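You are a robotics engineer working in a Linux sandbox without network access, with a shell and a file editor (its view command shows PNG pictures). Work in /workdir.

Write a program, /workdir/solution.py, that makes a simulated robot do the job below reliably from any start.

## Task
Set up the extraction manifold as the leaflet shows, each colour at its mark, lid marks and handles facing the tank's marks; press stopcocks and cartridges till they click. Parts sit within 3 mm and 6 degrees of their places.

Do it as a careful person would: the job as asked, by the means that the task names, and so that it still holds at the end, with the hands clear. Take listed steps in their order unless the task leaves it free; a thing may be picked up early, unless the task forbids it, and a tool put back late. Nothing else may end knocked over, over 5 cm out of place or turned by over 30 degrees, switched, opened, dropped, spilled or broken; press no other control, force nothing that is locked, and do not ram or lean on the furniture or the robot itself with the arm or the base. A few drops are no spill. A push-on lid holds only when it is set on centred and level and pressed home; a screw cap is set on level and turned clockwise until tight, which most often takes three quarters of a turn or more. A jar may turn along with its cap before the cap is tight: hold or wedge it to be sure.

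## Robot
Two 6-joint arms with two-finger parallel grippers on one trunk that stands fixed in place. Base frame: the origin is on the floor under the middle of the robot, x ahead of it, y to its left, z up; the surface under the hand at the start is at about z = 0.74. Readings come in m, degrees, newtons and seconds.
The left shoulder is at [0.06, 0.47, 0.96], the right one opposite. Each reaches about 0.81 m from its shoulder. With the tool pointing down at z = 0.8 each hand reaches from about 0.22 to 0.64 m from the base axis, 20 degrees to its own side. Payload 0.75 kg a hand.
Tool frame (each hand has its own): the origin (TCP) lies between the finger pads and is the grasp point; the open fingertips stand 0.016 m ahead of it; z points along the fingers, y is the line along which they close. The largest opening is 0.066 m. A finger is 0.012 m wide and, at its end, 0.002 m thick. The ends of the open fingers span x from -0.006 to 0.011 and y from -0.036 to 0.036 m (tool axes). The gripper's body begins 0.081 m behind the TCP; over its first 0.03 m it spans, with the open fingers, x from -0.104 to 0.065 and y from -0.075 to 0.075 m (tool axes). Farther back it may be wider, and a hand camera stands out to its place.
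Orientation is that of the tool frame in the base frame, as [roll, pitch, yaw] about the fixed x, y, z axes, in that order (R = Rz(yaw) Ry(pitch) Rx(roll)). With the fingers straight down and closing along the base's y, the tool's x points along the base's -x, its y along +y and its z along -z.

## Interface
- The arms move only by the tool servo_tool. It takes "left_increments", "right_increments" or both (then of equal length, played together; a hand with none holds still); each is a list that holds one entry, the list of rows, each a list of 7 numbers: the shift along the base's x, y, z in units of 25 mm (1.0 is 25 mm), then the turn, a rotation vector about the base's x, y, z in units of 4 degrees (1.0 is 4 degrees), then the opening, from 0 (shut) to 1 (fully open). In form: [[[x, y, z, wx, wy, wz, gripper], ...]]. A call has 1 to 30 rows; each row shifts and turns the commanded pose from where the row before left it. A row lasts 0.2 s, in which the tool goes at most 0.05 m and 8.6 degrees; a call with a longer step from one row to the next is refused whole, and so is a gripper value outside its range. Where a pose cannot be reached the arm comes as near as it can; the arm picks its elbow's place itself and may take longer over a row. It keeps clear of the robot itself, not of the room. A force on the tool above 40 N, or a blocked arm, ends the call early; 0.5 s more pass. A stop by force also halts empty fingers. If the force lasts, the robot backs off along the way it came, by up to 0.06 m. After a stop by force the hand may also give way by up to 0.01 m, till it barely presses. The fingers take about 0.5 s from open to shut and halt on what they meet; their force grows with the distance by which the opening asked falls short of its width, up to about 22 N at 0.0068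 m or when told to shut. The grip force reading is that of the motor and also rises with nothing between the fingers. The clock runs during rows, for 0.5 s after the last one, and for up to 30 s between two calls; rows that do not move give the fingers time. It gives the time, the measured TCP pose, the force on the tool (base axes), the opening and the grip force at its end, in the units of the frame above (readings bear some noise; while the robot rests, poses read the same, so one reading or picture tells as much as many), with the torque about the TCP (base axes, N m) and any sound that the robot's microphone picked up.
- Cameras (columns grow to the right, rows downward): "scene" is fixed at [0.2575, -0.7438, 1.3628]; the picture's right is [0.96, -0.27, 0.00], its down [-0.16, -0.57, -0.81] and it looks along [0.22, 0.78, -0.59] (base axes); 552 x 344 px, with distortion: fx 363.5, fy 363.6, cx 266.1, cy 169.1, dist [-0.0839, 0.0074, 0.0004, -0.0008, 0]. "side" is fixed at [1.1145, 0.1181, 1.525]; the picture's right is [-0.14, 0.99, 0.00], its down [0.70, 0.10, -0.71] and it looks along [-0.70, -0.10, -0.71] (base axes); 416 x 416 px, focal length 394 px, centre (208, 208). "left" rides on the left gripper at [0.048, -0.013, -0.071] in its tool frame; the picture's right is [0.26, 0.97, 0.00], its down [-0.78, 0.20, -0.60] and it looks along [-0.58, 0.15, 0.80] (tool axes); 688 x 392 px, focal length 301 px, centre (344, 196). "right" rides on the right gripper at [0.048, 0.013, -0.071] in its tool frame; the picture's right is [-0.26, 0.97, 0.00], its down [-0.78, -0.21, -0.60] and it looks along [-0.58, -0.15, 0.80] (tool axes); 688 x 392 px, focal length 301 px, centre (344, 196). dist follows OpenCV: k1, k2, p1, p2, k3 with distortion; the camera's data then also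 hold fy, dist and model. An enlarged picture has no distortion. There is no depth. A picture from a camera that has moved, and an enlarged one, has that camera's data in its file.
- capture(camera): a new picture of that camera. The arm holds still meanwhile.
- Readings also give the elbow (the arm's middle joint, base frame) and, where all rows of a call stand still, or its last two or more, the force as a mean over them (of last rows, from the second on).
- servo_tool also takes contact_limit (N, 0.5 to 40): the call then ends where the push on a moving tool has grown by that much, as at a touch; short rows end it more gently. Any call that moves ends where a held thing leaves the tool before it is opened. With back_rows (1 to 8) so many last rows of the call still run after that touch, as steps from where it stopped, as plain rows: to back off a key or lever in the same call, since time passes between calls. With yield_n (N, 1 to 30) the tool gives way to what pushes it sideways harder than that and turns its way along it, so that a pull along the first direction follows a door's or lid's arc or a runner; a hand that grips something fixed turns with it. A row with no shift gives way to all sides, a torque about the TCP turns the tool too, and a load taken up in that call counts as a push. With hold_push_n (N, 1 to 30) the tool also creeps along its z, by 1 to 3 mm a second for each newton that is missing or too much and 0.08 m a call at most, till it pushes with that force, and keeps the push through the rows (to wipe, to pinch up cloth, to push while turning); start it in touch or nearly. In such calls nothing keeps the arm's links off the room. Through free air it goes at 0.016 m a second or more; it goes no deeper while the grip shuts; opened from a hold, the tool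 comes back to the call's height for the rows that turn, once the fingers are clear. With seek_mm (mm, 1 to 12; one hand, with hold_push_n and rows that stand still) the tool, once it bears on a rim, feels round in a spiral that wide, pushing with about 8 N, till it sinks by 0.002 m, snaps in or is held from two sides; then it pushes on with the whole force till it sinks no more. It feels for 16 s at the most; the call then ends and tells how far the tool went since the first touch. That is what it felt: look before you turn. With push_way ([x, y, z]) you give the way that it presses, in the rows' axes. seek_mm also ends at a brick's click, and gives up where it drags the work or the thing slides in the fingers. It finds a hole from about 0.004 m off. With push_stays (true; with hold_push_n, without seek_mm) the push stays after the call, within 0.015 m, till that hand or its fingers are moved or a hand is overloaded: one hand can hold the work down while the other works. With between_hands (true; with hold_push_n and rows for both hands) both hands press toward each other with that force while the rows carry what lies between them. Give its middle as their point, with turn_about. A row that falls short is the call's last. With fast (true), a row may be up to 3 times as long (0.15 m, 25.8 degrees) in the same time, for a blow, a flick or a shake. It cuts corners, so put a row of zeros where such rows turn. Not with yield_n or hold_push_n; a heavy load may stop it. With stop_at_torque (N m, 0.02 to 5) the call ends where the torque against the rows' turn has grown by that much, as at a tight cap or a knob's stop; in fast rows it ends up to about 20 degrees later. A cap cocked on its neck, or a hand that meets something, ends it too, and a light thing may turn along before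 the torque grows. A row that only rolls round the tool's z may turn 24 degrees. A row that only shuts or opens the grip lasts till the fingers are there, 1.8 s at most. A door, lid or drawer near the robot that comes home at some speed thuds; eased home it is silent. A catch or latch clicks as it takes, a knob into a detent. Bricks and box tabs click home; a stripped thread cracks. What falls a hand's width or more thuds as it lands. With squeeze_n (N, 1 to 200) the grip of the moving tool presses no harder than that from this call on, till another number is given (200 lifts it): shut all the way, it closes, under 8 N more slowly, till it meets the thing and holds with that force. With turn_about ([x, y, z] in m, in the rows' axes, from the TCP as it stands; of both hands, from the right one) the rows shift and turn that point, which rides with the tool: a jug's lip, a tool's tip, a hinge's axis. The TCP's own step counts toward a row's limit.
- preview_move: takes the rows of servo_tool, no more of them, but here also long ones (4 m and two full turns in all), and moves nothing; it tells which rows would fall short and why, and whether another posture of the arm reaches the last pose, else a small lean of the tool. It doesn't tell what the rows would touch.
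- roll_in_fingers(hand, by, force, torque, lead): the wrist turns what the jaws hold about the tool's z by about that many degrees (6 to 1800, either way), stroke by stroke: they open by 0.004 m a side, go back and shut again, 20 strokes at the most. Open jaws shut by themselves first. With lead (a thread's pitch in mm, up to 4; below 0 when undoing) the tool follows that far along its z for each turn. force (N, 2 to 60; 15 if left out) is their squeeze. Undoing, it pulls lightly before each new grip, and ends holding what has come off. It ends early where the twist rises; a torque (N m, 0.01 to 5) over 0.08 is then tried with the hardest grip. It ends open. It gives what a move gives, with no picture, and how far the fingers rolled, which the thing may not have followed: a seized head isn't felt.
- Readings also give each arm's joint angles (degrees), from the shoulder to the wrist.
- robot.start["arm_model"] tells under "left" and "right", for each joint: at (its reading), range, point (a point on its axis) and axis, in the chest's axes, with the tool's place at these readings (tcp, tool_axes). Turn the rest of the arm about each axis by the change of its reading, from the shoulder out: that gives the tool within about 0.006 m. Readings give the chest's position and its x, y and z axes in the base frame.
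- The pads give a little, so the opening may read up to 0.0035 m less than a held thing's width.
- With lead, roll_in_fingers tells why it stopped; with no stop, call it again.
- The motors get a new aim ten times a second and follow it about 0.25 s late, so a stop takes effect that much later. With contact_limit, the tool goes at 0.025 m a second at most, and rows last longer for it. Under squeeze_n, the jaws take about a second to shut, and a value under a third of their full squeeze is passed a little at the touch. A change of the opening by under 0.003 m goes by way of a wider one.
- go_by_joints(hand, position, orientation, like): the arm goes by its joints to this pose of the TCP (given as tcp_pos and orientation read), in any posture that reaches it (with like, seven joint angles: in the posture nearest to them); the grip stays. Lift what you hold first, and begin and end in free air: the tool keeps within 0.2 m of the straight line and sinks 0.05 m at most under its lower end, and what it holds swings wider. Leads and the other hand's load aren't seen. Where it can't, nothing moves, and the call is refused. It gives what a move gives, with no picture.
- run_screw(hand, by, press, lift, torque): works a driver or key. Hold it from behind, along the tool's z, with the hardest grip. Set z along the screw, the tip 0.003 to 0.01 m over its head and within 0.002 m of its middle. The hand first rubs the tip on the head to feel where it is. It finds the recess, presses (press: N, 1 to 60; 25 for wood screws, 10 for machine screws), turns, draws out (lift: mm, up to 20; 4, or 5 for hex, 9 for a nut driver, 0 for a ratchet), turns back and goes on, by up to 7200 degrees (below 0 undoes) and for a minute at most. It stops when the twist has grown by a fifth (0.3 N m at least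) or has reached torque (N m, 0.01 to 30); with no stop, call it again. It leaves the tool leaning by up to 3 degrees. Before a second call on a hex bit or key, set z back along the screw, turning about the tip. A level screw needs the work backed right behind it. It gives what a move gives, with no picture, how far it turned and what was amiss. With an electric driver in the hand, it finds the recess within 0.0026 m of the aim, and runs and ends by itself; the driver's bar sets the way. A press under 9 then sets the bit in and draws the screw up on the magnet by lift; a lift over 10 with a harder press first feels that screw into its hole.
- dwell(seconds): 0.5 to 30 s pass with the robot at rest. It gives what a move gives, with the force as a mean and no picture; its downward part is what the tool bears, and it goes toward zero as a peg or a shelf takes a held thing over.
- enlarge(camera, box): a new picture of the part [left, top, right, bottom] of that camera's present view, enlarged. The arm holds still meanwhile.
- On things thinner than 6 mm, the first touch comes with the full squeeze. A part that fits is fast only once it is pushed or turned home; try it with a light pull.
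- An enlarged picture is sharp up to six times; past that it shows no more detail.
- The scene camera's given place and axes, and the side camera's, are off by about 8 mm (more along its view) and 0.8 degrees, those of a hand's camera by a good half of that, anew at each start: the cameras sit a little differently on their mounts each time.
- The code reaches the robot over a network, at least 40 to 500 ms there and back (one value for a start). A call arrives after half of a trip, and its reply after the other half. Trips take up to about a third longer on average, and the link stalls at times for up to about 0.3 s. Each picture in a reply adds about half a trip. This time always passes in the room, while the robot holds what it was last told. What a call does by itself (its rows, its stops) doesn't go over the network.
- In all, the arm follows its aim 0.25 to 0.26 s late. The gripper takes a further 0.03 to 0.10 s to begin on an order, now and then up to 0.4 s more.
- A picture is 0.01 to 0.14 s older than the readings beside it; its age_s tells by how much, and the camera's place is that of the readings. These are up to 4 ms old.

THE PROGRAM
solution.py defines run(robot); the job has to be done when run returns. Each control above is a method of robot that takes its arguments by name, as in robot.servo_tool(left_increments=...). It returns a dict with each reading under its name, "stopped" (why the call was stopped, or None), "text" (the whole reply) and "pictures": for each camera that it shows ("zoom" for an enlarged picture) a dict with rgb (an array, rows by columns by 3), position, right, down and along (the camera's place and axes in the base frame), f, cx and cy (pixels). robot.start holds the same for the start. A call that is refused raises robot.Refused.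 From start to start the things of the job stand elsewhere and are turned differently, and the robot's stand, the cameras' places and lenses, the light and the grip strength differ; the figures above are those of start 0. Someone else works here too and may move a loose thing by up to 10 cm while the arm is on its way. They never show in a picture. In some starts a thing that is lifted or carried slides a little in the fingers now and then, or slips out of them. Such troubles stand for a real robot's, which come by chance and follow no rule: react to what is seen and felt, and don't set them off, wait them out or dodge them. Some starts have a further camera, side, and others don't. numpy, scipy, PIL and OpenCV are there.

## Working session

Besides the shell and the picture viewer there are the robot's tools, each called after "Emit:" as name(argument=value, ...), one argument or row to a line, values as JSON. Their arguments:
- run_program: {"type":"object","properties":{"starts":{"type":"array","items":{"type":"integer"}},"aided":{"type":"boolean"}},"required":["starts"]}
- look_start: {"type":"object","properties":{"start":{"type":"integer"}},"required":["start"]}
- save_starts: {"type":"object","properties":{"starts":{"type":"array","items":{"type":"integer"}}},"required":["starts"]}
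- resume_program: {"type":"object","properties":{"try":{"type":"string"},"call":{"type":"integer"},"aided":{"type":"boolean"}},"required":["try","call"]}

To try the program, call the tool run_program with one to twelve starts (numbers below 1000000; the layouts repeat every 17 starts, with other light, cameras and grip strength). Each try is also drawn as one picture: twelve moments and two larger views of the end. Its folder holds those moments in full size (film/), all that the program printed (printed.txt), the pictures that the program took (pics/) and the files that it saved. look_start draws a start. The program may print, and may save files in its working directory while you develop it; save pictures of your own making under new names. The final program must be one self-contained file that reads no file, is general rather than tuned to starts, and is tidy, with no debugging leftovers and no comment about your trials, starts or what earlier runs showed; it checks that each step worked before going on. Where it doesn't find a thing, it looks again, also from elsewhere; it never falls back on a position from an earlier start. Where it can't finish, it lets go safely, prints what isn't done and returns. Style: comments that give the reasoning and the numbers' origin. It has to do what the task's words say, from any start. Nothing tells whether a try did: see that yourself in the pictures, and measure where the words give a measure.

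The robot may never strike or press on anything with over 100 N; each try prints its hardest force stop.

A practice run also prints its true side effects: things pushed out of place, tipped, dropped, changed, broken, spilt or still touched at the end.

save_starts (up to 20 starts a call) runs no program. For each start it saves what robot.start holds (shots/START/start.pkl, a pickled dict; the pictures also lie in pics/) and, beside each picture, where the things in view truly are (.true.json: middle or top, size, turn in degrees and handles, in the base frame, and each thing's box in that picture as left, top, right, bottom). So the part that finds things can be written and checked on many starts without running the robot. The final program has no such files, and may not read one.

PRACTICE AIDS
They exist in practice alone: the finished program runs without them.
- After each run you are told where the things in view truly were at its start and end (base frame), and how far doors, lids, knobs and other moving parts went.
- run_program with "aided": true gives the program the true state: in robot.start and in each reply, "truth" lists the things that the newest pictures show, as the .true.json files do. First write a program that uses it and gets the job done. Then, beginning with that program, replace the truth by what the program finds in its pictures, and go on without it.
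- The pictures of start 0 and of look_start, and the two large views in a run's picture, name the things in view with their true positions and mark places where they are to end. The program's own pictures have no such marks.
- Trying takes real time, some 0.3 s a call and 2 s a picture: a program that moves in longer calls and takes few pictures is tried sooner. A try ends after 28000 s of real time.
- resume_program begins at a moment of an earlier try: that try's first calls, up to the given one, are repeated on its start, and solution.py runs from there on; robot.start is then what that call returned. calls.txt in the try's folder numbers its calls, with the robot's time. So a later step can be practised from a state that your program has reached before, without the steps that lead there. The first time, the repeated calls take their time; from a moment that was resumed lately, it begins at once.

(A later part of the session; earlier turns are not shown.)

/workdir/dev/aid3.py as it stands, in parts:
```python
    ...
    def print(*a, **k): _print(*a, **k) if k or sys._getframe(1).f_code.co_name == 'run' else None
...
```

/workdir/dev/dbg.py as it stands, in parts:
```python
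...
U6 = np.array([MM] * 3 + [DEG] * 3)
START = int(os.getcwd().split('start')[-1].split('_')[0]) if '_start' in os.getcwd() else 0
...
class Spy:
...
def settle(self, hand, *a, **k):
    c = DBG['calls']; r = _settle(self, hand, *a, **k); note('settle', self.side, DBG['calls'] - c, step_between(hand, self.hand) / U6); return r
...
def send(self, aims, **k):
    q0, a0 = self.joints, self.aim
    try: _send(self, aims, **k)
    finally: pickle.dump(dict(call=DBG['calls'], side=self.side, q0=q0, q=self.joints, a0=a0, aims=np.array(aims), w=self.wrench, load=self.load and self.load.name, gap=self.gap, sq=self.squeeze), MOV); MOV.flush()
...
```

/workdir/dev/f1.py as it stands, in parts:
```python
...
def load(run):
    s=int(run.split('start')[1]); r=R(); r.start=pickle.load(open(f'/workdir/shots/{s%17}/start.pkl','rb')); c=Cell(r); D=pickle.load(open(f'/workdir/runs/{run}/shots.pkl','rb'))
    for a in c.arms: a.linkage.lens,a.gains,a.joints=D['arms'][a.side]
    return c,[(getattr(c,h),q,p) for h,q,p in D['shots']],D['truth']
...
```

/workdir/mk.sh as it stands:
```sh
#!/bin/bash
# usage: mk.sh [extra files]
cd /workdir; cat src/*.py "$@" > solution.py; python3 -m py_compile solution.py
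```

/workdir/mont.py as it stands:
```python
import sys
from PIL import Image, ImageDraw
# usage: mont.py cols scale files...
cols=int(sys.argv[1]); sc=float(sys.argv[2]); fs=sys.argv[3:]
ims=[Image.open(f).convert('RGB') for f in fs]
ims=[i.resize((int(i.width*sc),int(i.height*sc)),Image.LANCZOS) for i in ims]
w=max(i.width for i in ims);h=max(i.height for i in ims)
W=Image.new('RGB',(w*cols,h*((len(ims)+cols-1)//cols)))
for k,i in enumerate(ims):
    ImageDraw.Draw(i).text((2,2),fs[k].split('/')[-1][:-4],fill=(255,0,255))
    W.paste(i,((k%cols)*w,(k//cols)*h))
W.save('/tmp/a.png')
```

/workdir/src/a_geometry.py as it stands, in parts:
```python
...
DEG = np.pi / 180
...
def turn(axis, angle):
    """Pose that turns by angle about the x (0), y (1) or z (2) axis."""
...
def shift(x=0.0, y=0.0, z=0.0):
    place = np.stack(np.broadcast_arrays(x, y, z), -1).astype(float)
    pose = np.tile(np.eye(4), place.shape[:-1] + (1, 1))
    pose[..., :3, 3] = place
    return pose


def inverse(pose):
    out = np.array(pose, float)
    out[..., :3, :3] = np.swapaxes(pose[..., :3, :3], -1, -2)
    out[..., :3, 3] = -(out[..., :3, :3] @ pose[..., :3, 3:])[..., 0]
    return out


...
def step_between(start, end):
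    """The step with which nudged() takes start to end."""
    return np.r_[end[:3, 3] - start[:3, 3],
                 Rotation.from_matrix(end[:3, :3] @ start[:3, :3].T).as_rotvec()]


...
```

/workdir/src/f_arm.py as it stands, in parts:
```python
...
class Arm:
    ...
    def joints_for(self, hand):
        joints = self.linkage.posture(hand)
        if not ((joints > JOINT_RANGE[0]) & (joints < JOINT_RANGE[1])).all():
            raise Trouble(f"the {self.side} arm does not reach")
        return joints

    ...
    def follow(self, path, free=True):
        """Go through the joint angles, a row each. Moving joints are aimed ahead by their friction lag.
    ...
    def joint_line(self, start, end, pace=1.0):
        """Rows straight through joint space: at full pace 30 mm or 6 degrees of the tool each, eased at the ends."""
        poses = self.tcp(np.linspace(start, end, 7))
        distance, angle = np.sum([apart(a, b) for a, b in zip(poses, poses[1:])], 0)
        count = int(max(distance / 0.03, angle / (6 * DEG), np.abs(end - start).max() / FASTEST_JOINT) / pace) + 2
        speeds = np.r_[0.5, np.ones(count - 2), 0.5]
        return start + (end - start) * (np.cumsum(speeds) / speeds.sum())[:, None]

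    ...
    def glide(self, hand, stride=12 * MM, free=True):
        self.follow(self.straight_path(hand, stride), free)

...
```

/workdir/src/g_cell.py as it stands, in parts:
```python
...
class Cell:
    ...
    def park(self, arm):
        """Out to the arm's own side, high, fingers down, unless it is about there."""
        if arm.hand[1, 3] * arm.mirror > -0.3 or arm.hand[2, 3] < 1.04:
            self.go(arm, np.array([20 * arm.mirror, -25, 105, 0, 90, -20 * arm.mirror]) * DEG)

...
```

```bash
cd /workdir; cat src/h_find.py
```

```text
# ------------------------------------------------------------------------------------------
# Finding things anywhere on the bench.
# ------------------------------------------------------------------------------------------

# From where the right hand looks round, and the left one mirrored: the fingertips' place, then
# the heading, lean and roll of the tool. They are high enough to clear all that stands on the
# bench, show it from all sides, and turn the wrist many ways, which the calibration needs.
STATIONS = [((0.22, -0.33, 1.17), 10, -8, 0), ((0.45, -0.47, 1.12), 90, -8, 0), ((0.50, -0.33, 1.06), 140, -5, 0),
            ((0.47, -0.17, 1.07), 90, 12, 0), ((0.25, -0.10, 1.12), 10, 0, 0), ((0.40, -0.25, 1.05), 15, 30, 0),
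            ((0.42, -0.02, 1.06), 50, 50, 130), ((0.47, -0.22, 1.06), -85, -10, 0)]
WORKPLACE = np.array([[0.18, -0.62], [0.80, 0.62]])  # the part of the bench within the arms' reach
MAT_COLOUR = np.array([0.78, 1, 0.90])               # of the bench's mat, where white comes out white
SPOTTED = 0.6                                        # the merit from which a fit is believed without a lead


def in_workplace(points):
    return ((points[..., :2] > WORKPLACE[0]) & (points[..., :2] < WORKPLACE[1])).all(-1)


def white_balance(pictures):
    """Gains that give the mat, which fills much of the pictures, its true colour."""
    rgb = np.concatenate([picture["rgb"][::4, ::4].reshape(-1, 3) for picture in pictures]).astype(float)
    rgb = rgb[(rgb[:, 1] > 70) & (rgb[:, 1] < 240)]
    tints, mat = rgb / rgb[:, 1:2], MAT_COLOUR
    for width in (0.14, 0.1, 0.06):
        alike = tints[np.abs(tints - mat).max(1) < width]
        mat = np.median(alike, 0) if len(alike) > 500 else mat
    return MAT_COLOUR / mat


def plate_guesses(view, plate, ground, count=4):
    """Level poses of a thing at which the four sides of its plate lie best on edges, each with its score."""
    mesh, size = 6 * MM, 224  # of a map of the bench at the plate's height
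    middle, sides = plate.corners.mean(0), np.ptp(plate.corners, axis=0)[:2] / mesh
    line = (np.arange(size) - size // 2) * mesh
    centre = np.r_[WORKPLACE.mean(0), ground]
    points = centre + np.stack(np.broadcast_arrays(line, line[:, None], plate.corners[:, 2].max()), -1)
    pixels, _ = view.project(points)
    unhidden = np.kron(view.cast(points[::2, ::2].reshape(-1, 3))[0].reshape(size // 2, -1) > 0.7, np.ones((2, 2)))
    shown = cv2.erode(np.float32(view.within(pixels) * unhidden), None, iterations=3)
    rgb = pick_pixels(view.blurred(1.5), pixels)
    slopes = 2 * np.dstack(np.gradient(rgb @ EDGE_MIX[plate.paint])[::-1])
    slopes *= (shown / np.maximum(cv2.blur(rgb.mean(2), (3, 3)), 110) / FULL_EDGE[plate.paint])[..., None]
    guesses = []
    for angle in range(0, 180, 4):
        frame, score = shift(*centre) @ turn(2, angle * DEG), np.zeros((size, size), np.float32)
        warp = cv2.getRotationMatrix2D((size // 2, size // 2), angle, 1)
        for k, (across, along) in enumerate((sides, sides[::-1])):
            rise = cv2.warpAffine(cv2.transform(slopes, frame[None, :2, k]), warp, (size, size), flags=cv2.INTER_NEAREST)
            edges = sum(np.roll(cv2.dilate(np.clip(sign * rise, 0, 1), None), round(sign * across / 2), 1 - k)
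                        for sign in (1, -1))
            score += cv2.boxFilter(edges, -1, (int(along), 3) if k else (3, int(along)), normalize=False)
        _, best, _, (column, row) = cv2.minMaxLoc(score)
        guesses.append((best / 6 / sides.sum(), frame @ shift(line[column], line[row])))
    kept = []
    for score, pose in sorted(guesses, key=lambda guess: -guess[0]):
        if len(kept) < count and not any(np.less(apart(pose, other), (0.02, 14 * DEG)).all() for _, other in kept):
            kept.append((score, pose))
    return [(score, pose @ turn(2, half) @ shift(*-middle[:2])) for score, pose in kept for half in (0, np.pi)]


def mark_guesses(view, shape, ground):
    """Level poses at which two of the shape's coloured marks lie on patches of their colours, with scores."""
    marks = {solid.paint: solid.corners.mean(0) for solid in shape.solids if solid.paint in COLOURS}
    spots = {colour: view.at_height(view.patches(view.colours()[..., colour] > 0.5, 8)[0], ground + mark[2])
             for colour, mark in marks.items()}
    guesses = []
    for a, b in itertools.combinations(marks, 2):
        for p, q in itertools.product(spots[a], spots[b]):
            if abs(np.linalg.norm(q - p) / (marks[b] - marks[a])[0] - 1) < 0.15:
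                pose = shift(*(p + q) / 2) @ turn(2, heading(q - p)) @ shift(*-(marks[a] + marks[b]) / 2)
                met = sum((np.linalg.norm(spots[c] - carry(pose, marks[c]), axis=1) < 8 * MM).any() for c in marks)
                if not any(np.abs(pose - other).max() < 0.03 for _, other in guesses):
                    guesses.append((met / 3, pose))
    return guesses


class Finder:
    def __init__(self, cell):
        self.cell = cell

    @staticmethod
    def stations(arm):
        m = arm.mirror
        return [posture(inverse(arm.linkage.shoulder) @ shift(x, m * y, z) @ turn(2, m * way * DEG)
                        @ turn(1, (180 - lean) * DEG) @ turn(2, m * roll * DEG) @ inverse(FINGERTIPS))
                for (x, y, z), way, lean, roll in STATIONS]

    def find_fingers(self, arm):
        """See where the fingertips are in the hand's camera, which sits a little differently each time."""
        arm.grip(30 * MM)
        fingers, prior = Shape(finger_solids(arm.gap, 1)), belief(5, 8, 0.3, 0.3)
        view = self.cell.view(arm, carry(arm.hand, fingers.corners[fingers.corners[:, 2] == 0]), 9 * MM)
        view.pose, view.screens = arm.linkage.lens, []
        pose = slide(view, fingers, np.eye(4), 12 * MM, 0.5 * MM, level=False)[0]
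        fit = refine(view, fingers, refine(view, fingers, pose, prior, 2 * MM).pose, prior, 1 * MM, np.eye(4))
        if fit.merit > FOUND:
            arm.linkage.lens = inverse(fit.pose) @ view.pose
        arm.opening = WIDE_OPEN
        return fit.merit > FOUND

    def look_round(self, arm):
        """Visit all stations; gives the joint angles and the picture at each."""
        shots, fingers_found = [], False
        for joints in self.stations(arm):
            self.cell.go(arm, joints)
            picture = arm.picture()
            shots.append((arm, arm.joints, picture))
            fingers_found = fingers_found or self.find_fingers(arm)
        self.cell.park(arm)
        arm.gains = white_balance([picture for _, _, picture in shots])
        return shots

    def survey(self):
        """Find the large things, calibrate the arms on them, and then find the small ones."""
        cell = self.cell
        for arm in cell.arms:
            arm.glide(shift(z=max(1.06 - arm.hand[2, 3], 0.01)) @ arm.hand, 25 * MM)
            cell.park(arm)
        self.calibrate_on([shot for arm in cell.arms for shot in self.look_round(arm)])
        self.search(cell.large + cell.small)

    def calibrate_on(self, shots):
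        cell = self.cell
        landmarks = [thing for thing in cell.large if thing is not cell.leaflet]
        # At first the cameras point some degrees off, and the pictures disagree by up to 50 mm.
        for slack, prior in ((50, belief(15, 15, 3, 3)), (15, belief(8, 6, 2, 2)), (3, belief(4, 4, 1, 1))):
            views = []
            for arm, joints, picture in shots:
                with arm.supposing(joints):
                    views.append(cell.view_of(arm, picture))
            for thing in landmarks:
                if thing.lost:
                    self.spot_large(views, thing, belief(15, 15, 4, 6))
            sightings = []
            for thing, view in itertools.product(cell.known(), views):
                fit = cell.fit(view, thing, slack * MM, prior)
                if fit.merit > FOUND and fit.count > 50:
                    sightings.append(Sighting(view.arm.linkage, view.joints, view.pose, thing, fit))
            calibrate([arm.linkage for arm in cell.arms], sightings)
            for thing in landmarks:
                thing.lost = not any(sighting.thing is thing for sighting in sightings)
        self.spot_large(views, cell.leaflet, cell.leaflet.prior)

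    def spot_large(self, views, thing, prior):
        views = [self.cell.screen(view, thing) for view in views]
        ground = thing.pose[2, 3] if thing.seated else BENCH + 4 * MM
        guesses = [(score, pose, view) for view in views
                   for score, pose in plate_guesses(view, thing.plate, ground) + mark_guesses(view, thing.shape, ground)]
        # Of the leaflet a picture seldom shows more than one corner, but that clearly.
        best, merit, evidence = (Fit(None), SPOTTED, 9) if thing is self.cell.leaflet else (Fit(None), FOUND, 18)
        for rank, (_, pose, view) in enumerate(sorted(guesses, key=lambda guess: -guess[0])[:32]):
            if best.count and rank >= 8:
                break
            pose = refine(view, thing.shape, pose, belief(15, 10, 6, 6), 10 * MM).pose
            level = shift(*pose[:2, 3], BENCH) @ turn(2, heading(pose[:3, 0]))
            fit = refine(view, thing.shape, pose, prior, 4 * MM, level if thing.flat else pose)
            if fit.merit > merit and fit.evidence > max(best.evidence, evidence):
                best = fit
        if best.count:
            self.cell.place(thing, best.pose)

    def specks(self, view):
        """The small bright or coloured patches in the view that no known thing explains: paint and place."""
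        whiteness = view.blurred(0.8).min(2)
        ground = cv2.morphologyEx(whiteness, cv2.MORPH_OPEN, np.ones((25, 25), np.uint8))
        masks = {colour: view.colours()[..., colour] > 0.5 for colour in COLOURS}
        masks[WHITE] = whiteness > 1.15 * ground + 15
        found = [(min(area, 300) * (1 if paint == WHITE else 5), paint, point) for paint, mask in masks.items()
                 for _, area, point in self.unexplained(view, mask, paint, 80 if paint == WHITE else 15)]
        return [speck[1:] for speck in sorted(found, key=lambda speck: -speck[0])]

    def unexplained(self, view, mask, paint, least):
        """Pixel, area (mm2) and the point behind it, for each patch of the mask where that paint isn't expected."""
        self.cell.screen(view)
        eye, leaflet = view.pose[:3, 3], self.cell.leaflet
        margin = 4 * MM * np.array(list(itertools.product((0, -1, 1), repeat=2))) @ view.pose[:3, :2].T
        for pixel, count in zip(*view.patches(mask)):
            point = view.at_height(pixel, BENCH)
            area = count * (view.project(point)[1] / view.focal / MM) ** 2
            if least < area < 3000 and in_workplace(point):
                hits, paints = view.cast(point + margin)
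                point = eye + (point - eye) * min(hits[0], 1)
                # The labels' letters, the gauge's brass and the leaflet's drawings have these colours too.
                motley = (WHITE in paints and area < 50) or PLAIN in paints[hits < 1] or (
                    not leaflet.lost and Cell.room(point[None], 0, [(leaflet.shape, leaflet.pose)], False) < 1 * MM)
                if hits[0] > 0.4 and paint not in paints and not motley:
                    yield pixel, area, point

    def spot_small(self, view):
        """Try the loose parts, in all the ways they may lie, on each patch of their colour."""
        cell = self.cell
        loose = [part for part in cell.small if not part.seated and not cell.holder(part)]
        for colour in {part.colour for part in loose if part.lost}:
            for pixel, _, behind in self.unexplained(view, view.colours()[..., colour] > 0.5, colour, 4):
                grounds = [BENCH + 4 * MM] + [behind[2]] * bool(behind[2] > BENCH + 40 * MM)
                fits = [(self.try_rests(cell.screen(view, part), part, pixel, ground), part) for part in loose
                        for ground in grounds if part.colour == colour and view.within(pixel, 40)]
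                fits = [(fit, part) for fit, part in fits if fit.merit > SPOTTED]
                if fits:
                    # A tube shows only its band, and that is like a cartridge's; in a cup it is a tube.
                    fit, part = max(fits, key=lambda pair: (self.in_cup(pair[1], pair[0].pose), pair[0].evidence))
                    if part.lost:
                        cell.place(part, self.grounded(view, part, fit.pose))
                cell.screen(view)

    def in_cup(self, part, pose):
        board = self.cell.boards[0]
        return part in self.cell.tubes and not board.lost and pose[2, 2] > 0.95 and any(
            np.linalg.norm(carry(board.pose @ cup.frame, np.zeros(3))[:2] - pose[:2, 3]) < 15 * MM
            for cup in board.shape.solids if isinstance(cup, Round))

    @staticmethod
    def try_rests(view, part, pixel, ground):
        tries = []
        for rest in part.rests:
            tint = carry(rest, part.tint)
            pose = shift(*view.at_height(pixel, ground + tint[2]) - tint) @ rest
            tries.append(slide(view, part.shape, pose, 9 * MM, 1.3 * MM))
        fits = [refine(view, part.shape, pose, belief(10, 5, 12, 15), 4 * MM)
                for pose, _ in sorted(tries, key=lambda pair: -pair[1])[:8]]
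        best = max(fits, key=lambda fit: fit.evidence)
        return refine(view, part.shape, best.pose, belief(10, 5, 12, 15), 2 * MM)

    def grounded(self, view, part, pose):
        """One picture tells depth poorly: move the part along the line of sight onto what is under it."""
        corners, eye = carry(pose, part.shape.corners), view.pose[:3, 3]
        lowest = corners[corners[:, 2].argmin()]
        ground = BENCH
        for thing in self.cell.known(self.cell.small + [self.cell.leaflet]):
            top = carry(thing.pose, thing.plate.corners)[:, 2].max()
            if (np.abs(carry(inverse(thing.pose), lowest))[:2] < thing.plate.corners.max(0)[:2]).all():
                ground = max(ground, top if top < lowest[2] + 15 * MM else 0)
        if abs(ground - lowest[2]) > 15 * MM:
            return pose
        return shift(*(eye - lowest) * (ground - lowest[2]) / (eye[2] - lowest[2])) @ pose

    def scan(self, arm):
        """From where the arm stands, see whether the large things are still in place, and look for lost things."""
        cell = self.cell
        view = cell.view(arm)
        for thing in cell.large:
            covered = (thing is cell.rack and thing.seated) or (thing is cell.tank and cell.lid.seated)
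            if covered or cell.holder(thing):
                continue
            if not thing.lost and thing is not cell.leaflet:
                fit = cell.fit(view, thing, 8 * MM)
                if fit.count > 70 and fit.merit < 0.25:
                    cell.lose(thing)
            if thing.lost:
                self.spot_large([view], thing, thing.prior)
        enlarged = []
        for paint, point in self.specks(view) if any(part.lost for part in cell.small) else ():
            sought = any(part.lost and paint in part.shape.paints for part in cell.small)
            near = enlarged + [part.middle for part in cell.small if not part.lost and paint in part.shape.paints]
            if sought and len(enlarged) < 8 and all(np.linalg.norm(point - other) > 20 * MM for other in near):
                enlarged.append(point)
                self.spot_small(cell.view(arm, point[None], 60 * MM))

    def search(self, things):
        """Look from where they stand and then from all stations, with the free hands, till the things are found."""
        cell = self.cell
        free = [arm for arm in cell.arms if not arm.load]
        for station, arm in itertools.product([None] + list(range(len(STATIONS))), free):
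            if not any(thing.lost for thing in things):
                break
            if station is not None:
                cell.park(cell.other(arm))
                arm.opening = WIDE_OPEN
                cell.go(arm, self.stations(arm)[station])
            self.scan(arm)
```

```bash
cd /workdir; rm -f /tmp/a.png; python3 mont.py 2 1.3 start0/pics/000_scene.png start0/pics/000_side.png; cat dev/x2.py; cat tr.py lg.sh; cat dev/ed.py
```

```text
def run(robot):
    robot = Spy(robot); cell = Cell(robot); arm = cell.right; rng = np.random.default_rng(START); out = []
    cell.left.glide(shift(0, .1, .1) @ cell.left.hand); cell.park(cell.left); arm.glide(shift(z=.08) @ arm.hand)
    H = shift(.52, .1, 1.0) @ turn(2, 50 * DEG) @ turn(1, (180 - (60 if START % 2 else 25)) * DEG)
    q0 = arm.joints_for(H); arm.follow(arm.joint_line(arm.joints, q0)); arm.settle(H)
    def dither(q, amps, hold):
        sg = np.array([1, 1, -1, 1, -1, -1])
        arm.send(arm.aim_for(np.array([q + FRICTION_LAG * sg * a * (-1) ** k for k, a in enumerate(amps) for _ in range(hold)] + [q])))
    V = dict(A=lambda q: arm.follow([q], free=False), B=lambda q: dither(q, np.linspace(2.5, .6, 12), 1), C=lambda q: dither(q, np.linspace(1.5, .5, 8), 2), D=lambda q: dither(q, np.linspace(3.5, .6, 24), 1))
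    for name in ('AB', 'C', 'D', '')[START // 2]:
        for k in range(16):
            q = arm.joints_for(shift(*rng.uniform(-3, 3, 3) * MM) @ H); a = arm.joints; V[name](q)
            out.append((name, a, q, arm.joints, arm.hand[:3, 3] - arm.linkage.hand(q)[:3, 3]))
    if START // 2 == 3:
        for amp in (1, 1.4, 1.8, 2.2, 2.6, 3, 4):
            for sg in (1, 1, 1, -1, -1, -1, 1, -1):
                a = arm.joints; arm.send(arm.aim_for(np.array([a + sg * amp * FRICTION_LAG, a]))); out.append(('E', a, sg * amp, arm.joints, 0))
    pickle.dump((q0, out), open('x.pkl', 'wb'))
import sys,glob,re,collections
for d in sorted(glob.glob(f'/workdir/runs/{sys.argv[1]}_start*'),key=lambda d:int(d.split('start')[1])):
    if len(sys.argv)>2 and d.split('start')[1] not in sys.argv[2:]: continue
    out=[]; cur=None
    for l in open(d+'/log.txt'):
        w=l.split()
        if len(w)<3: continue
        if w[2]=='INSTALL': c0=int(w[1][1:]); cur=''.join(x[0] for x in w[3:]) if len(w)>4 else w[3]; T=collections.Counter()
        if w[2]=='TROUBLE' and cur: T[re.sub(r'the |red |yellow |green |blue |thought to be|is ','',' '.join(w[3:]))[:34]]+=1
        if w[2]=='TEXT' and cur and ('pop' in l or 'thud' in l): T['POP' if 'pop' in l else 'THUD']+=1
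        if w[2]=='RESULT': out.append(f"{cur}{'' if 'True' in l else '!'} {int(w[1][1:])-c0}"+(f"@{c0}"+str(dict(T)).replace("'",'') if T else ''))
        if 'Traceback' in l: out.append('CRASH')
    print(d.split('start')[1],'|',', '.join(out))
#!/bin/bash
# lg.sh run from to [v]  : log lines between call numbers
awk -v a=$2 -v b=$3 -v v=${4:-0} '{c=substr($2,2)+0; if(c>=a&&c<=b&&(v||$3!~/^v[0-9]/)) {$1=""; print}}' /workdir/runs/$1/log.txt | sed 's/ yaw [-0-9./]*//; s/ zmax [-0-9.]*//' | cut -c2-150
def ed(f,*pairs):
    p='/workdir/src/'+f if '/' not in f else f; s=open(p).read()
    for a,b in zip(pairs[::2],pairs[1::2]):
        assert s.count(a)==1,(s.count(a),a); s=s.replace(a,b)
    open(p,'w').write(s)
def between(f,a,b,new):
    p='/workdir/src/'+f if '/' not in f else f; s=open(p).read(); assert s.count(a)==1,(s.count(a),a); i=s.index(a); j=s.index(b,i+1) if b else len(s)
    open(p,'w').write(s[:i]+new+s[j:])
```

View /tmp/a.png

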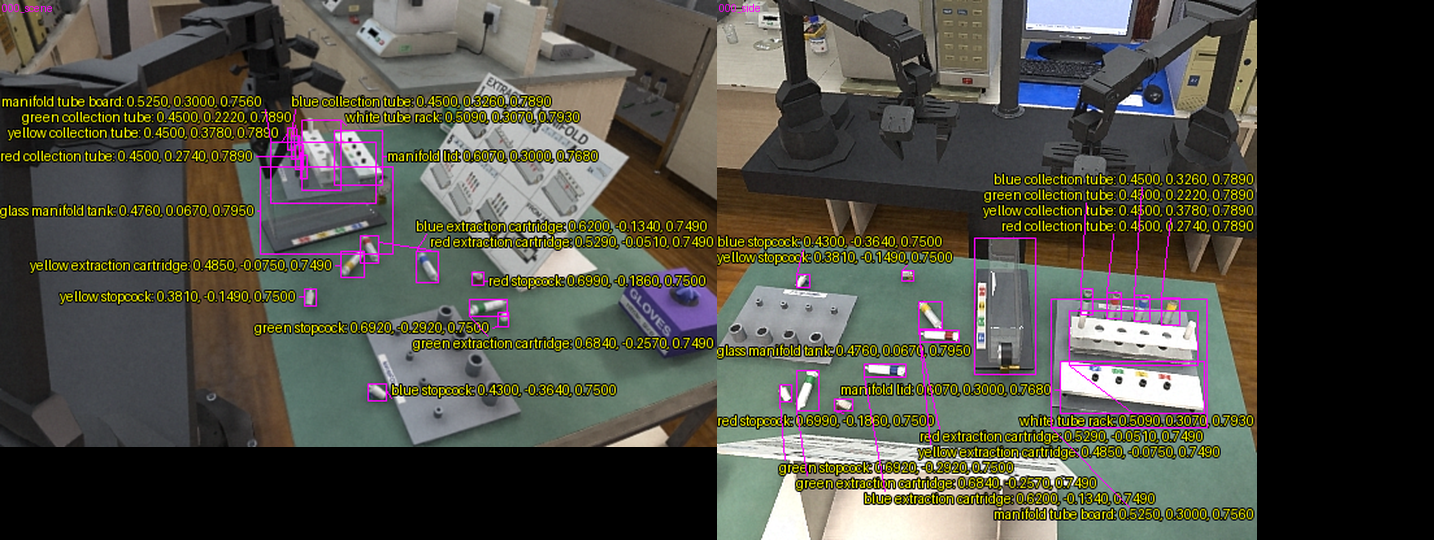

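```bash
cd /workdir/dev; cat > x3.py <<'E'
import pickle,numpy as np
np.set_printoptions(precision=2,suppress=True,linewidth=180)
D=np.pi/180
for s in (1,3,5,7):
    q0,out=pickle.load(open(f'../runs/018_start{s}/x.pkl','rb'))
    print(s,q0/D)
    for n in 'ABCD':
        o=[x for x in out if x[0]==n]
        if not o: continue
        e=np.array([x[3]-x[2] for x in o])/D; p=np.array([x[4] for x in o])*1e3
        print(n,'joint mean',e.mean(0),'sd',e.std(0),'xyz mean',p.mean(0),'sd',p.std(0))
    for x in out:
        if x[0]=='E': print(x[2],(x[3]-x[1])/D)
E
python3 x3.py
```

```text
1 [51.47 43.   52.36 -3.04 24.68  3.5 ]
A joint mean [-0.01 -0.31  0.29  0.11  0.07 -0.2 ] sd [0.06 0.2  0.2  0.29 0.25 0.29] xyz mean [-0.68 -0.83  1.27] sd [0.64 0.63 2.28]
B joint mean [-0.   -0.14  0.15  0.3   0.18 -0.4 ] sd [0.07 0.24 0.26 0.29 0.29 0.25] xyz mean [-0.81 -0.42 -0.14] sd [0.81 0.81 2.66]
3 [51.47 43.   52.36 -3.04 24.68  3.5 ]
C joint mean [ 0.09  0.28  0.06  0.15 -0.2  -0.12] sd [0.05 0.13 0.25 0.31 0.24 0.27] xyz mean [-0.87  1.23 -3.5 ] sd [0.75 0.7  1.35]
5 [51.47 43.   52.36 -3.04 24.68  3.5 ]
D joint mean [-0.05  0.36 -0.14  0.02 -0.15  0.15] sd [0.06 0.17 0.21 0.35 0.19 0.37] xyz mean [ 0.95  0.36 -2.96] sd [0.44 0.74 2.77]
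7 [51.47 43.   52.36 -3.04 24.68  3.5 ]
1 [-0.02  0.03 -0.09  0.61  0.04 -0.41]
1 [ 0.02 -0.06  0.12  0.32  0.14 -0.12]
1 [-0.01  0.04 -0.02  0.06  0.38 -0.06]
-1 [-0.13  0.01 -0.11  0.47 -0.   -0.54]
-1 [-0.17 -0.05 -0.02  0.73 -0.14 -0.85]
-1 [-0.09 -0.02  0.02  0.39  0.   -0.45]
1 [-0.05  0.   -0.04  0.44  0.33 -0.26]
-1 [-0.13  0.04 -0.1  -0.75  0.07  0.46]
1.4 [ 0.01  0.13 -0.01 -0.31 -0.01  0.18]
1.4 [-0.03 -0.08  0.31  0.05 -0.14 -0.06]
1.4 [-0.03  0.01  0.02  0.57  0.06 -0.43]
-1.4 [-0.27  0.03 -0.14  0.41 -0.3  -0.72]
-1.4 [-0.06 -0.    0.02 -0.07 -0.22  0.08]
-1.4 [-0.14 -0.05 -0.04  0.77 -0.11 -0.72]
1.4 [ 0.03 -0.06  0.2  -0.18  0.36  0.34]
-1.4 [-0.32  0.05 -0.28 -0.15  0.23 -0.12]
1.8 [0.12 0.19 0.12 0.05 0.29 0.07]
1.8 [-0.02  0.13 -0.17  0.2   0.23  0.07]
1.8 [-0.01  0.21  0.14  0.15  0.25  0.08]
-1.8 [-0.26  0.04 -0.15 -0.07 -0.29  0.08]
-1.8 [-0.13 -0.12 -0.24  0.22 -0.23 -0.33]
-1.8 [-0.21  0.07 -0.15 -0.6  -0.02  0.27]
1.8 [ 0.03  0.26 -0.01  0.26 -0.15 -0.06]
-1.8 [-0.3  -0.04 -0.26  0.41 -0.1  -0.48]
2.2 [ 0.03  0.26  0.3   0.23 -0.07 -0.09]
2.2 [ 0.04  0.19  0.21 -0.01 -0.1   0.14]
2.2 [ 0.14  0.3   0.19 -0.42 -0.2   0.56]
-2.2 [-0.18 -0.04 -0.18 -0.16  0.03 -0.01]
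-2.2 [-0.2  -0.21  0.01  0.35 -0.   -0.47]
-2.2 [-0.28  0.06 -0.54 -0.05  0.08 -0.31]
2.2 [0.09 0.38 0.15 0.19 0.47 0.09]
-2.2 [-0.46  0.02 -0.69 -0.08  0.38 -0.27]
2.6 [ 0.13  0.47 -0.43 -0.2   0.65  0.36]
2.6 [ 0.04  0.42  0.15  0.17  0.23 -0.07]
2.6 [ 0.16  0.64 -0.04 -0.18  0.3   0.43]
-2.6 [-0.41 -0.05 -0.79 -0.01  0.34 -0.33]
-2.6 [-0.29 -0.15 -0.2  -0.17  0.15 -0.07]
-2.6 [-0.27 -0.11 -0.24  0.02  0.15 -0.22]
2.6 [ 0.08  0.59  0.28  0.29 -0.37 -0.22]
-2.6 [-0.36 -0.29 -0.29 -0.31  0.17 -0.08]
3 [ 0.09  0.78  0.17  0.43  0.56 -0.35]
3 [ 0.17  0.95  0.23 -0.13  0.12  0.14]
3 [ 0.12  0.82  0.14  0.52  0.14 -0.21]
-3 [-0.38 -0.25 -0.93 -0.33  0.27 -0.1 ]
-3 [-0.46 -0.57  0.11  0.07 -0.44 -0.5 ]
-3 [-0.27 -0.67 -0.2  -0.74  0.04  0.23]
3 [0.16 0.96 0.09 0.05 0.47 0.29]
-3 [-0.49 -0.81  0.14  0.16 -0.33 -0.22]
4 [ 0.1   1.08  0.42 -0.12  0.2   0.3 ]
4 [ 0.15  1.14  0.41 -0.22  0.16  0.37]
4 [ 0.14  1.04  0.75 -0.48 -0.09  0.48]
-4 [-0.39 -0.56 -0.73 -0.19  0.07 -0.37]
-4 [-0.35 -0.79 -0.57  0.14  0.05 -0.43]
-4 [-0.24 -1.13  0.36 -0.06 -0.56 -0.51]
4 [ 0.18  1.11  0.5  -0.39  0.21  0.73]
-4 [-0.4  -0.87 -0.08 -0.06 -0.07 -0.08]
```

```bash
cd /workdir; python3 tr.py 017; for s in 0 4 5 6 7 8 9 11 13 16; do tail -n 3 runs/017_start$s/printed.txt | grep seated; done
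```

```text
0 | rack 33, rt 30, yt 33, gt! 272@181{tube not in its place: 1, tube nowhere to be seen: 5, None: 1}, bt 40, gt! 288@493{tube nowhere to be seen: 6, None: 1}
4 | rack 40, rt 44, yt 31, gt! 295@244{tube not in its place: 1, tube nowhere to be seen: 5, None: 1}, bt 43, gt! 286@582{tube nowhere to be seen: 6, None: 1}
5 | rack 418@83{rack does not sit right: 5}, rt 35, yt 52, gt 34, bt 30, lid 174@652{lid does not go in: 1}, rs 107@826{stopcock does not go in: 1}, ys 87@933{left arm does not reach: 1, POP: 1}, gs 58@1020{stopcock not where it was : 1}, bs 53
6 | rack 43, rt 27, yt 42, gt! 286@187{tube not in its place: 1, tube nowhere to be seen: 5, None: 1}, bt 35, gt! 278@508{tube nowhere to be seen: 6, None: 1}
7 | rack 96@81{rack does not sit right: 1}, rt 30, yt 31, gt 28, bt 42, lid 177@308{lid does not sit right: 1}, rs 50, ys 70@535{left arm was stopped: stopped in r: 1}, gs 93@605{fingers missed stopcock: 1}, bs 62, rc 73@760{cartridge not where it was : 1, POP: 1}, yc 184@833{POP: 4, cartridge does not go in: 2}, gc 121@1017{POP: 5, cartridge does not go in: 1}
8 | rack 316@105{rack does not sit right: 1, tank not where it was: 1, rack does not go in: 1}, rt 29, yt 34, gt 43, bt 43, lid 119, rs 133@689{left arm was stopped: stopped in r: 1, stopcock has slipped out: 1}, ys 141@822{stopcock not where it was : 1}, gs 60@963{stopcock not where it was : 1}, bs 45, rc 38
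9 | rack 40, rt 38, yt 37, gt 33, bt 30, lid 70, rs 65, ys 49, gs 161@441{fingers missed stopcock: 1, stopcock not where it was : 1}, bs 52, rc 62@654{POP: 4}, yc 98@716{POP: 4, cartridge does not click: 1}, gc! 297@814{POP: 5, cartridge does not go in: 2, cartridge does not click: 4, None: 1}
11 | rack 40, rt 38, yt 33, gt 33, bt 29, lid! 256@260{left arm does not reach: 1, there no way to take lid to its pl: 4, lid does not go in: 1, None: 1}, lid 70, rs 50@586{POP: 1}, ys 144@636{fingers missed stopcock: 1, stopcock not where it was : 1}, gs 54, bs 50, rc 64@884{POP: 1}, yc 62, gc! 231@1010{right arm does not reach: 1, POP: 2, cartridge does not click: 5, None: 1}
13 | rack 185@106{rack does not sit right: 3, left arm was stopped: stopped in r: 1}, rt 37, yt 30, gt! 270@358{tube not in its place: 1, tube nowhere to be seen: 5, None: 1}, bt 33, gt! 284@661{tube nowhere to be seen: 6, None: 1}
16 | rack 83@84{rack does not sit right: 1}, rt 35, yt 33, gt! 120@235{tube not in its place: 1, tube not where it was : 3, there no way to take tube to its p: 2, None: 1}, bt 40, gt! 42@395{there no way to take tube to its p: 3, tube not where it was : 3, None: 1}
seated 4 clicks 0 782 328 2690 171 316
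seated 4 clicks 0 869 392 2505 166 317
seated 10 clicks 4 1131 362 3508 149 316
seated 4 clicks 0 787 303 2560 130 317
seated 13 clicks 7 1138 347 3250 154 316
seated 11 clicks 5 1106 442 2986 266 316
seated 12 clicks 5 1111 303 3709 210 318
seated 12 clicks 5 1241 394 4823 510 316
seated 4 clicks 0 946 398 2916 160 316
seated 4 clicks 0 438 189 1401 145 315
```

```bash
cd /workdir; ./lg.sh 017_start9 654 815 | cut -c1-135
```

```text
c654 MEASURE True off [-0.2 -0.4 0.4] ang [-0.8 -0.6 -0.2] truly [-0. 0.4 0.1] tilt 0
c654 RESULT blue stopcock True truly [-0. 0.4 0.1] tilt 0 cpu 4
c654 INSTALL red cartridge
c654 PLAN red cartridge 0.9R(-0,z20 l60)
c660 settle right 2 [0.6 0.4 -0.2 0.1 -0.3 -0.1]
c663 settle right 2 [-0.7 0.1 0.3 -0.1 0. -0.2]
c664 grip right 0.0 14.6 [-0. -0.2 0.1]
c666 PLAN red cartridge -0.6R(1,z20 l59)
c668 vantage 50
c671 MEASURE True off [-1.8 -5.3 48.3] ang [-0.6 0.7 0.1] truly [4.6 -1.2 47.1] tilt 2
c673 settle right 2 [0.4 1. 1.1 -0.1 -0.1 0.3]
c675 MEASURE True off [0.8 2. 10.7] ang [0. -0.3 1.9] truly [-2.2 1.5 10.1] tilt 1
c681 settle right 6 [0.4 -1.1 -1.9 -0.3 -0.1 -0.1]
c682 TEXT ['heard: pop'] None
c682 clicked False off [1.2 1.1 4.8] ang [0.5 -0.4 -0.1]
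c688 settle right 6 [1.3 -0.7 1.7 -0. -0.1 -0.2]
c689 TEXT ['heard: snap'] None
c689 clicked False off [-0.3 0.2 5. ] ang [0.1 -0.3 0.1]
c693 TEXT ['heard: pop'] None
c695 settle right 6 [-0.1 -0.1 -0.2 0.1 0.2 -0. ]
c696 clicked False off [0.8 -0.7 3.9] ang [0.3 -0.4 -0.3]
c697 TEXT ['heard: snap'] None
c699 settle right 3 [0.4 -0.7 -1.5 -0.2 -0.1 0.1]
c701 MEASURE True off [-0.2 -0.3 3.8] ang [-1.4 -0.2 -1.4] truly [0.7 1.6 5.1] tilt 1
c704 settle right 3 [0.2 0. -1.8 -0.1 0.2 -0.1]
c705 clicked False off [0.1 -0.2 3.8] ang [0.3 -0.1 -0.2]
c706 settle right 1 [0.1 0.6 0.2 0.4 0.1 -0.1]
c707 ENTERED 6.0 off [-0.5 0.6 2.3] ang [0.1 0.1 0.2] cpu 2
c707 bear 2
c708 clicked False off [-1.1 -0.2 0.1] ang [-0.5 0.1 0.5]
c708 bear 4
c709 TEXT ['heard: pop'] None
c709 clicked False off [-2.4 -1.2 -1. ] ang [-1.4 0. 1.1]
c709 bear 7
c710 TEXT ['heard: snap'] None
c710 clicked False off [-2.1 -1.4 -2.3] ang [-2.1 -0.6 1.4]
c710 bear 11
c711 TEXT ['heard: snap'] None
c711 clicked True off [-1.9 -1.3 -6.3] ang [-2.9 -0.9 1.9]
c711 bear 2.5
c712 TEXT ['heard: pop'] None
c713 TEXT ['heard: snap'] None
c713 grip right 25.6 25.6 [-0. 0.1 0. ]
c713 clicked True off [-2.4 -1.1 -5.9] ang [-3.1 -1. 2.2]
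c716 MEASURE True off [-0.1 -0. -0.4] ang [-0.4 -0.9 -0.4] truly [-0.4 0.4 -0.9] tilt 1
c716 RESULT red cartridge True truly [-0.4 0.4 -0.9] tilt 1 cpu 5
c716 INSTALL yellow cartridge
c716 PLAN yellow cartridge 1.0R(-0,z20 l60)
c721 settle right 1 [0.7 0.6 -0.6 -0.1 0.1 -0.2]
c723 settle right 1 [0.1 0.4 0.5 -0.1 -0.3 0.2]
c724 grip right 0.0 14.8 [0. 0. 0.]
c726 PLAN yellow cartridge -0.6R(0,z20 l58)
c728 vantage 50
c731 MEASURE True off [-3.3 -3.8 45.2] ang [-3.2 3.4 -0.3] truly [-0.3 -1.5 45.1] tilt 4
c733 settle right 2 [-0.7 0.1 -0. 0.1 0.3 0. ]
c735 MEASURE True off [-1.2 2.1 10.5] ang [1.1 0.3 0.7] truly [-2.2 -0.3 10.1] tilt 1
c737 settle right 2 [0.1 -0. -1.5 -0.2 -0.1 0.1]
c738 clicked False off [0.1 1.1 4.1] ang [0.3 -0.1 0.1]
c740 settle right 2 [0.1 0.3 -1.6 0. 0.3 -0. ]
c741 clicked False off [0.2 0.2 4.9] ang [0.3 -0. -0.3]
c742 TEXT ['heard: pop'] None
c747 settle right 6 [1. -0.8 -0.5 -0.1 -0.2 -0.2]
c748 TEXT ['heard: snap'] None
c748 clicked False off [0.9 0.4 4.4] ang [0.5 -0.4 -0.1]
c749 TEXT ['heard: pop'] None
c750 settle right 2 [-0.3 -0.2 -2.6 -0.2 0.3 0.1]
c752 MEASURE True off [-0.1 0.1 5.7] ang [-0.5 0.8 7.6] truly [-0.1 0.1 7.1] tilt 1
c755 settle right 3 [-0.3 -0.4 1.3 0.1 0. 0.1]
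c756 clicked False off [1.2 -1.3 3.9] ang [0.1 -0.5 -0.3]
c762 settle right 6 [0.2 0.5 0.5 0.2 -0. -0. ]
c763 clicked False off [1.2 1. 7.7] ang [0.8 -0.7 -0.2]
c765 settle right 2 [0. 0.3 0.3 0.2 0.1 -0.1]
c766 clicked False off [1.1 1. 7.4] ang [0.6 -0.6 -0.3]
c767 settle right 1 [0.2 0.2 -1.5 0. 0.2 -0.1]
c769 MEASURE True off [-0.4 -1. 3.2] ang [1.3 0.4 0.2] truly [-1.2 -0.8 11.1] tilt 1
c773 settle right 4 [-0.1 0.1 0.2 -0. -0.3 0.1]
c774 ENTERED 6.0 off [-0.4 0.4 2.2] ang [0.3 -0.2 0. ] cpu 3
c774 bear 2
c775 clicked False off [0. 0.3 2.2] ang [0.2 -0.2 0. ]
c775 bear 4
c776 clicked False off [-0.8 0.4 -4.2] ang [-0.3 0.3 0.1]
c776 bear 7
c777 clicked False off [0.1 0.1 -5.5] ang [-0.5 0. 0.2]
c777 bear 11
c778 TEXT ['heard: snap'] None
c778 clicked False off [-0.3 1.3 -8.7] ang [-0.8 -0.2 0.3]
c778 bear 16
c779 clicked False off [-0.1 3.9 -9.9] ang [-0.7 -0.8 0.6]
c779 TROUBLE the yellow cartridge does not click
c780 grip left 65.9 65.9 [-1. 0.5 -0.3]
c781 grip right 0.0 14.6 [-0.1 0.4 -0.1]
c783 PLAN yellow cartridge -0.7R(-1,z20 l57)
c786 vantage 50
c789 MEASURE True off [1.6 5.2 59.9] ang [-4.9 3.2 -0. ] truly [-8.7 4. 59.1] tilt 6
c791 settle right 2 [0.7 -0.3 -2.8 -0.1 0.1 -0.3]
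c793 MEASURE True off [0.3 1.7 3.7] ang [-0.3 -1.2 12.1] truly [-1.1 0.2 6.1] tilt 1
c799 settle right 6 [-0.1 1. 1.6 0.3 0.3 -0. ]
c800 ENTERED 6.0 off [-0.3 1.1 2.9] ang [0.8 -0.1 0.1]
c800 bear 2
c801 clicked False off [-1.7 -0.2 -2.6] ang [0.6 0.5 0.1]
c801 bear 4
c802 TEXT ['heard: snap'] None
c802 clicked True off [-0.7 0.1 -4. ] ang [0.8 0.2 -0. ]
c802 bear 2.5
c804 TEXT ['heard: pop'] None
c804 grip right 25.6 25.6 [-0.2 -1.2 -2.1]
c804 clicked False off [-0.6 0.1 -4.2] ang [1. 0.2 0.1]
c806 TEXT ['heard: snap'] None
c806 grip right 0.0 14.8 [1. -0.7 0.1]
c806 bear 2
c807 TEXT ['heard: pop'] None
c807 clicked False off [-0.8 0.6 -0.9] ang [0.6 0.3 0. ]
c807 bear 4
c808 clicked False off [-0.9 -0. -1.1] ang [0.5 0.3 -0.2]
c808 bear 7
c809 TEXT ['heard: snap'] None
c809 clicked True off [-0.6 0.4 -1. ] ang [0.9 0.4 -0.4]
c809 bear 2.5
c811 grip right 25.6 25.6 [-0.7 -0.9 -2.9]
c811 clicked True off [-0.3 0.7 -0.9] ang [1.3 0.4 -0.3]
c814 MEASURE True off [-0.1 0.2 -1. ] ang [1. -0.5 -0.9] truly [-0.1 0.1 -0.9] tilt 1
c814 RESULT yellow cartridge True truly [-0.1 0.1 -0.9] tilt 1 cpu 10
c814 INSTALL green cartridge
c814 PLAN green cartridge 1.0R(-0,z20 l60)
```

```bash
cd /workdir; cat > dev/x4.py <<'E'
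def run(robot):
    robot = Spy(robot); cell = Cell(robot); arm = cell.right; rng = np.random.default_rng(START); out = []
    cell.left.glide(shift(0, .1, .1) @ cell.left.hand); cell.park(cell.left); arm.glide(shift(z=.08) @ arm.hand)
    H = shift(.48, .05, .98) @ turn(2, 50 * DEG) @ turn(1, (180 - (60 if START % 2 else 40)) * DEG)
    q0 = arm.joints_for(H); arm.follow(arm.joint_line(arm.joints, q0)); arm.settle(H)
    S = arm.linkage.shoulder @ turn(2, q0[0])
    def about(a): return S @ turn(1, a * DEG) @ inverse(S)
    def do(name, angles, **k):
        a = arm.joints; h = arm.hand; arm.send([about(x) @ arm.aim for x in angles], **k); out.append((name, (arm.joints - a) / DEG, step_between(h, arm.hand) / U6))
    V = START // 2
    if V == 0:
        for amp in (0, .001, .05, .2, .5):
            for k in range(10): do(f'pulse {amp}', [amp * (-1) ** k, 0])
    if V == 1:
        for n in (1, 5, 26):
            for k in range(6):
                s = (-1) ** k; do(f'ramp{n} {s}', np.linspace(0, 1.2 * s, n + 1)[1:]); do(f'back{n} {s}', np.linspace(0, -1.2 * s, n + 1)[1:])
    pickle.dump((q0, out), open('x.pkl', 'wb'))
E
./mk.sh dev/dbg.py dev/x4.py
```

```text
(no output)
```

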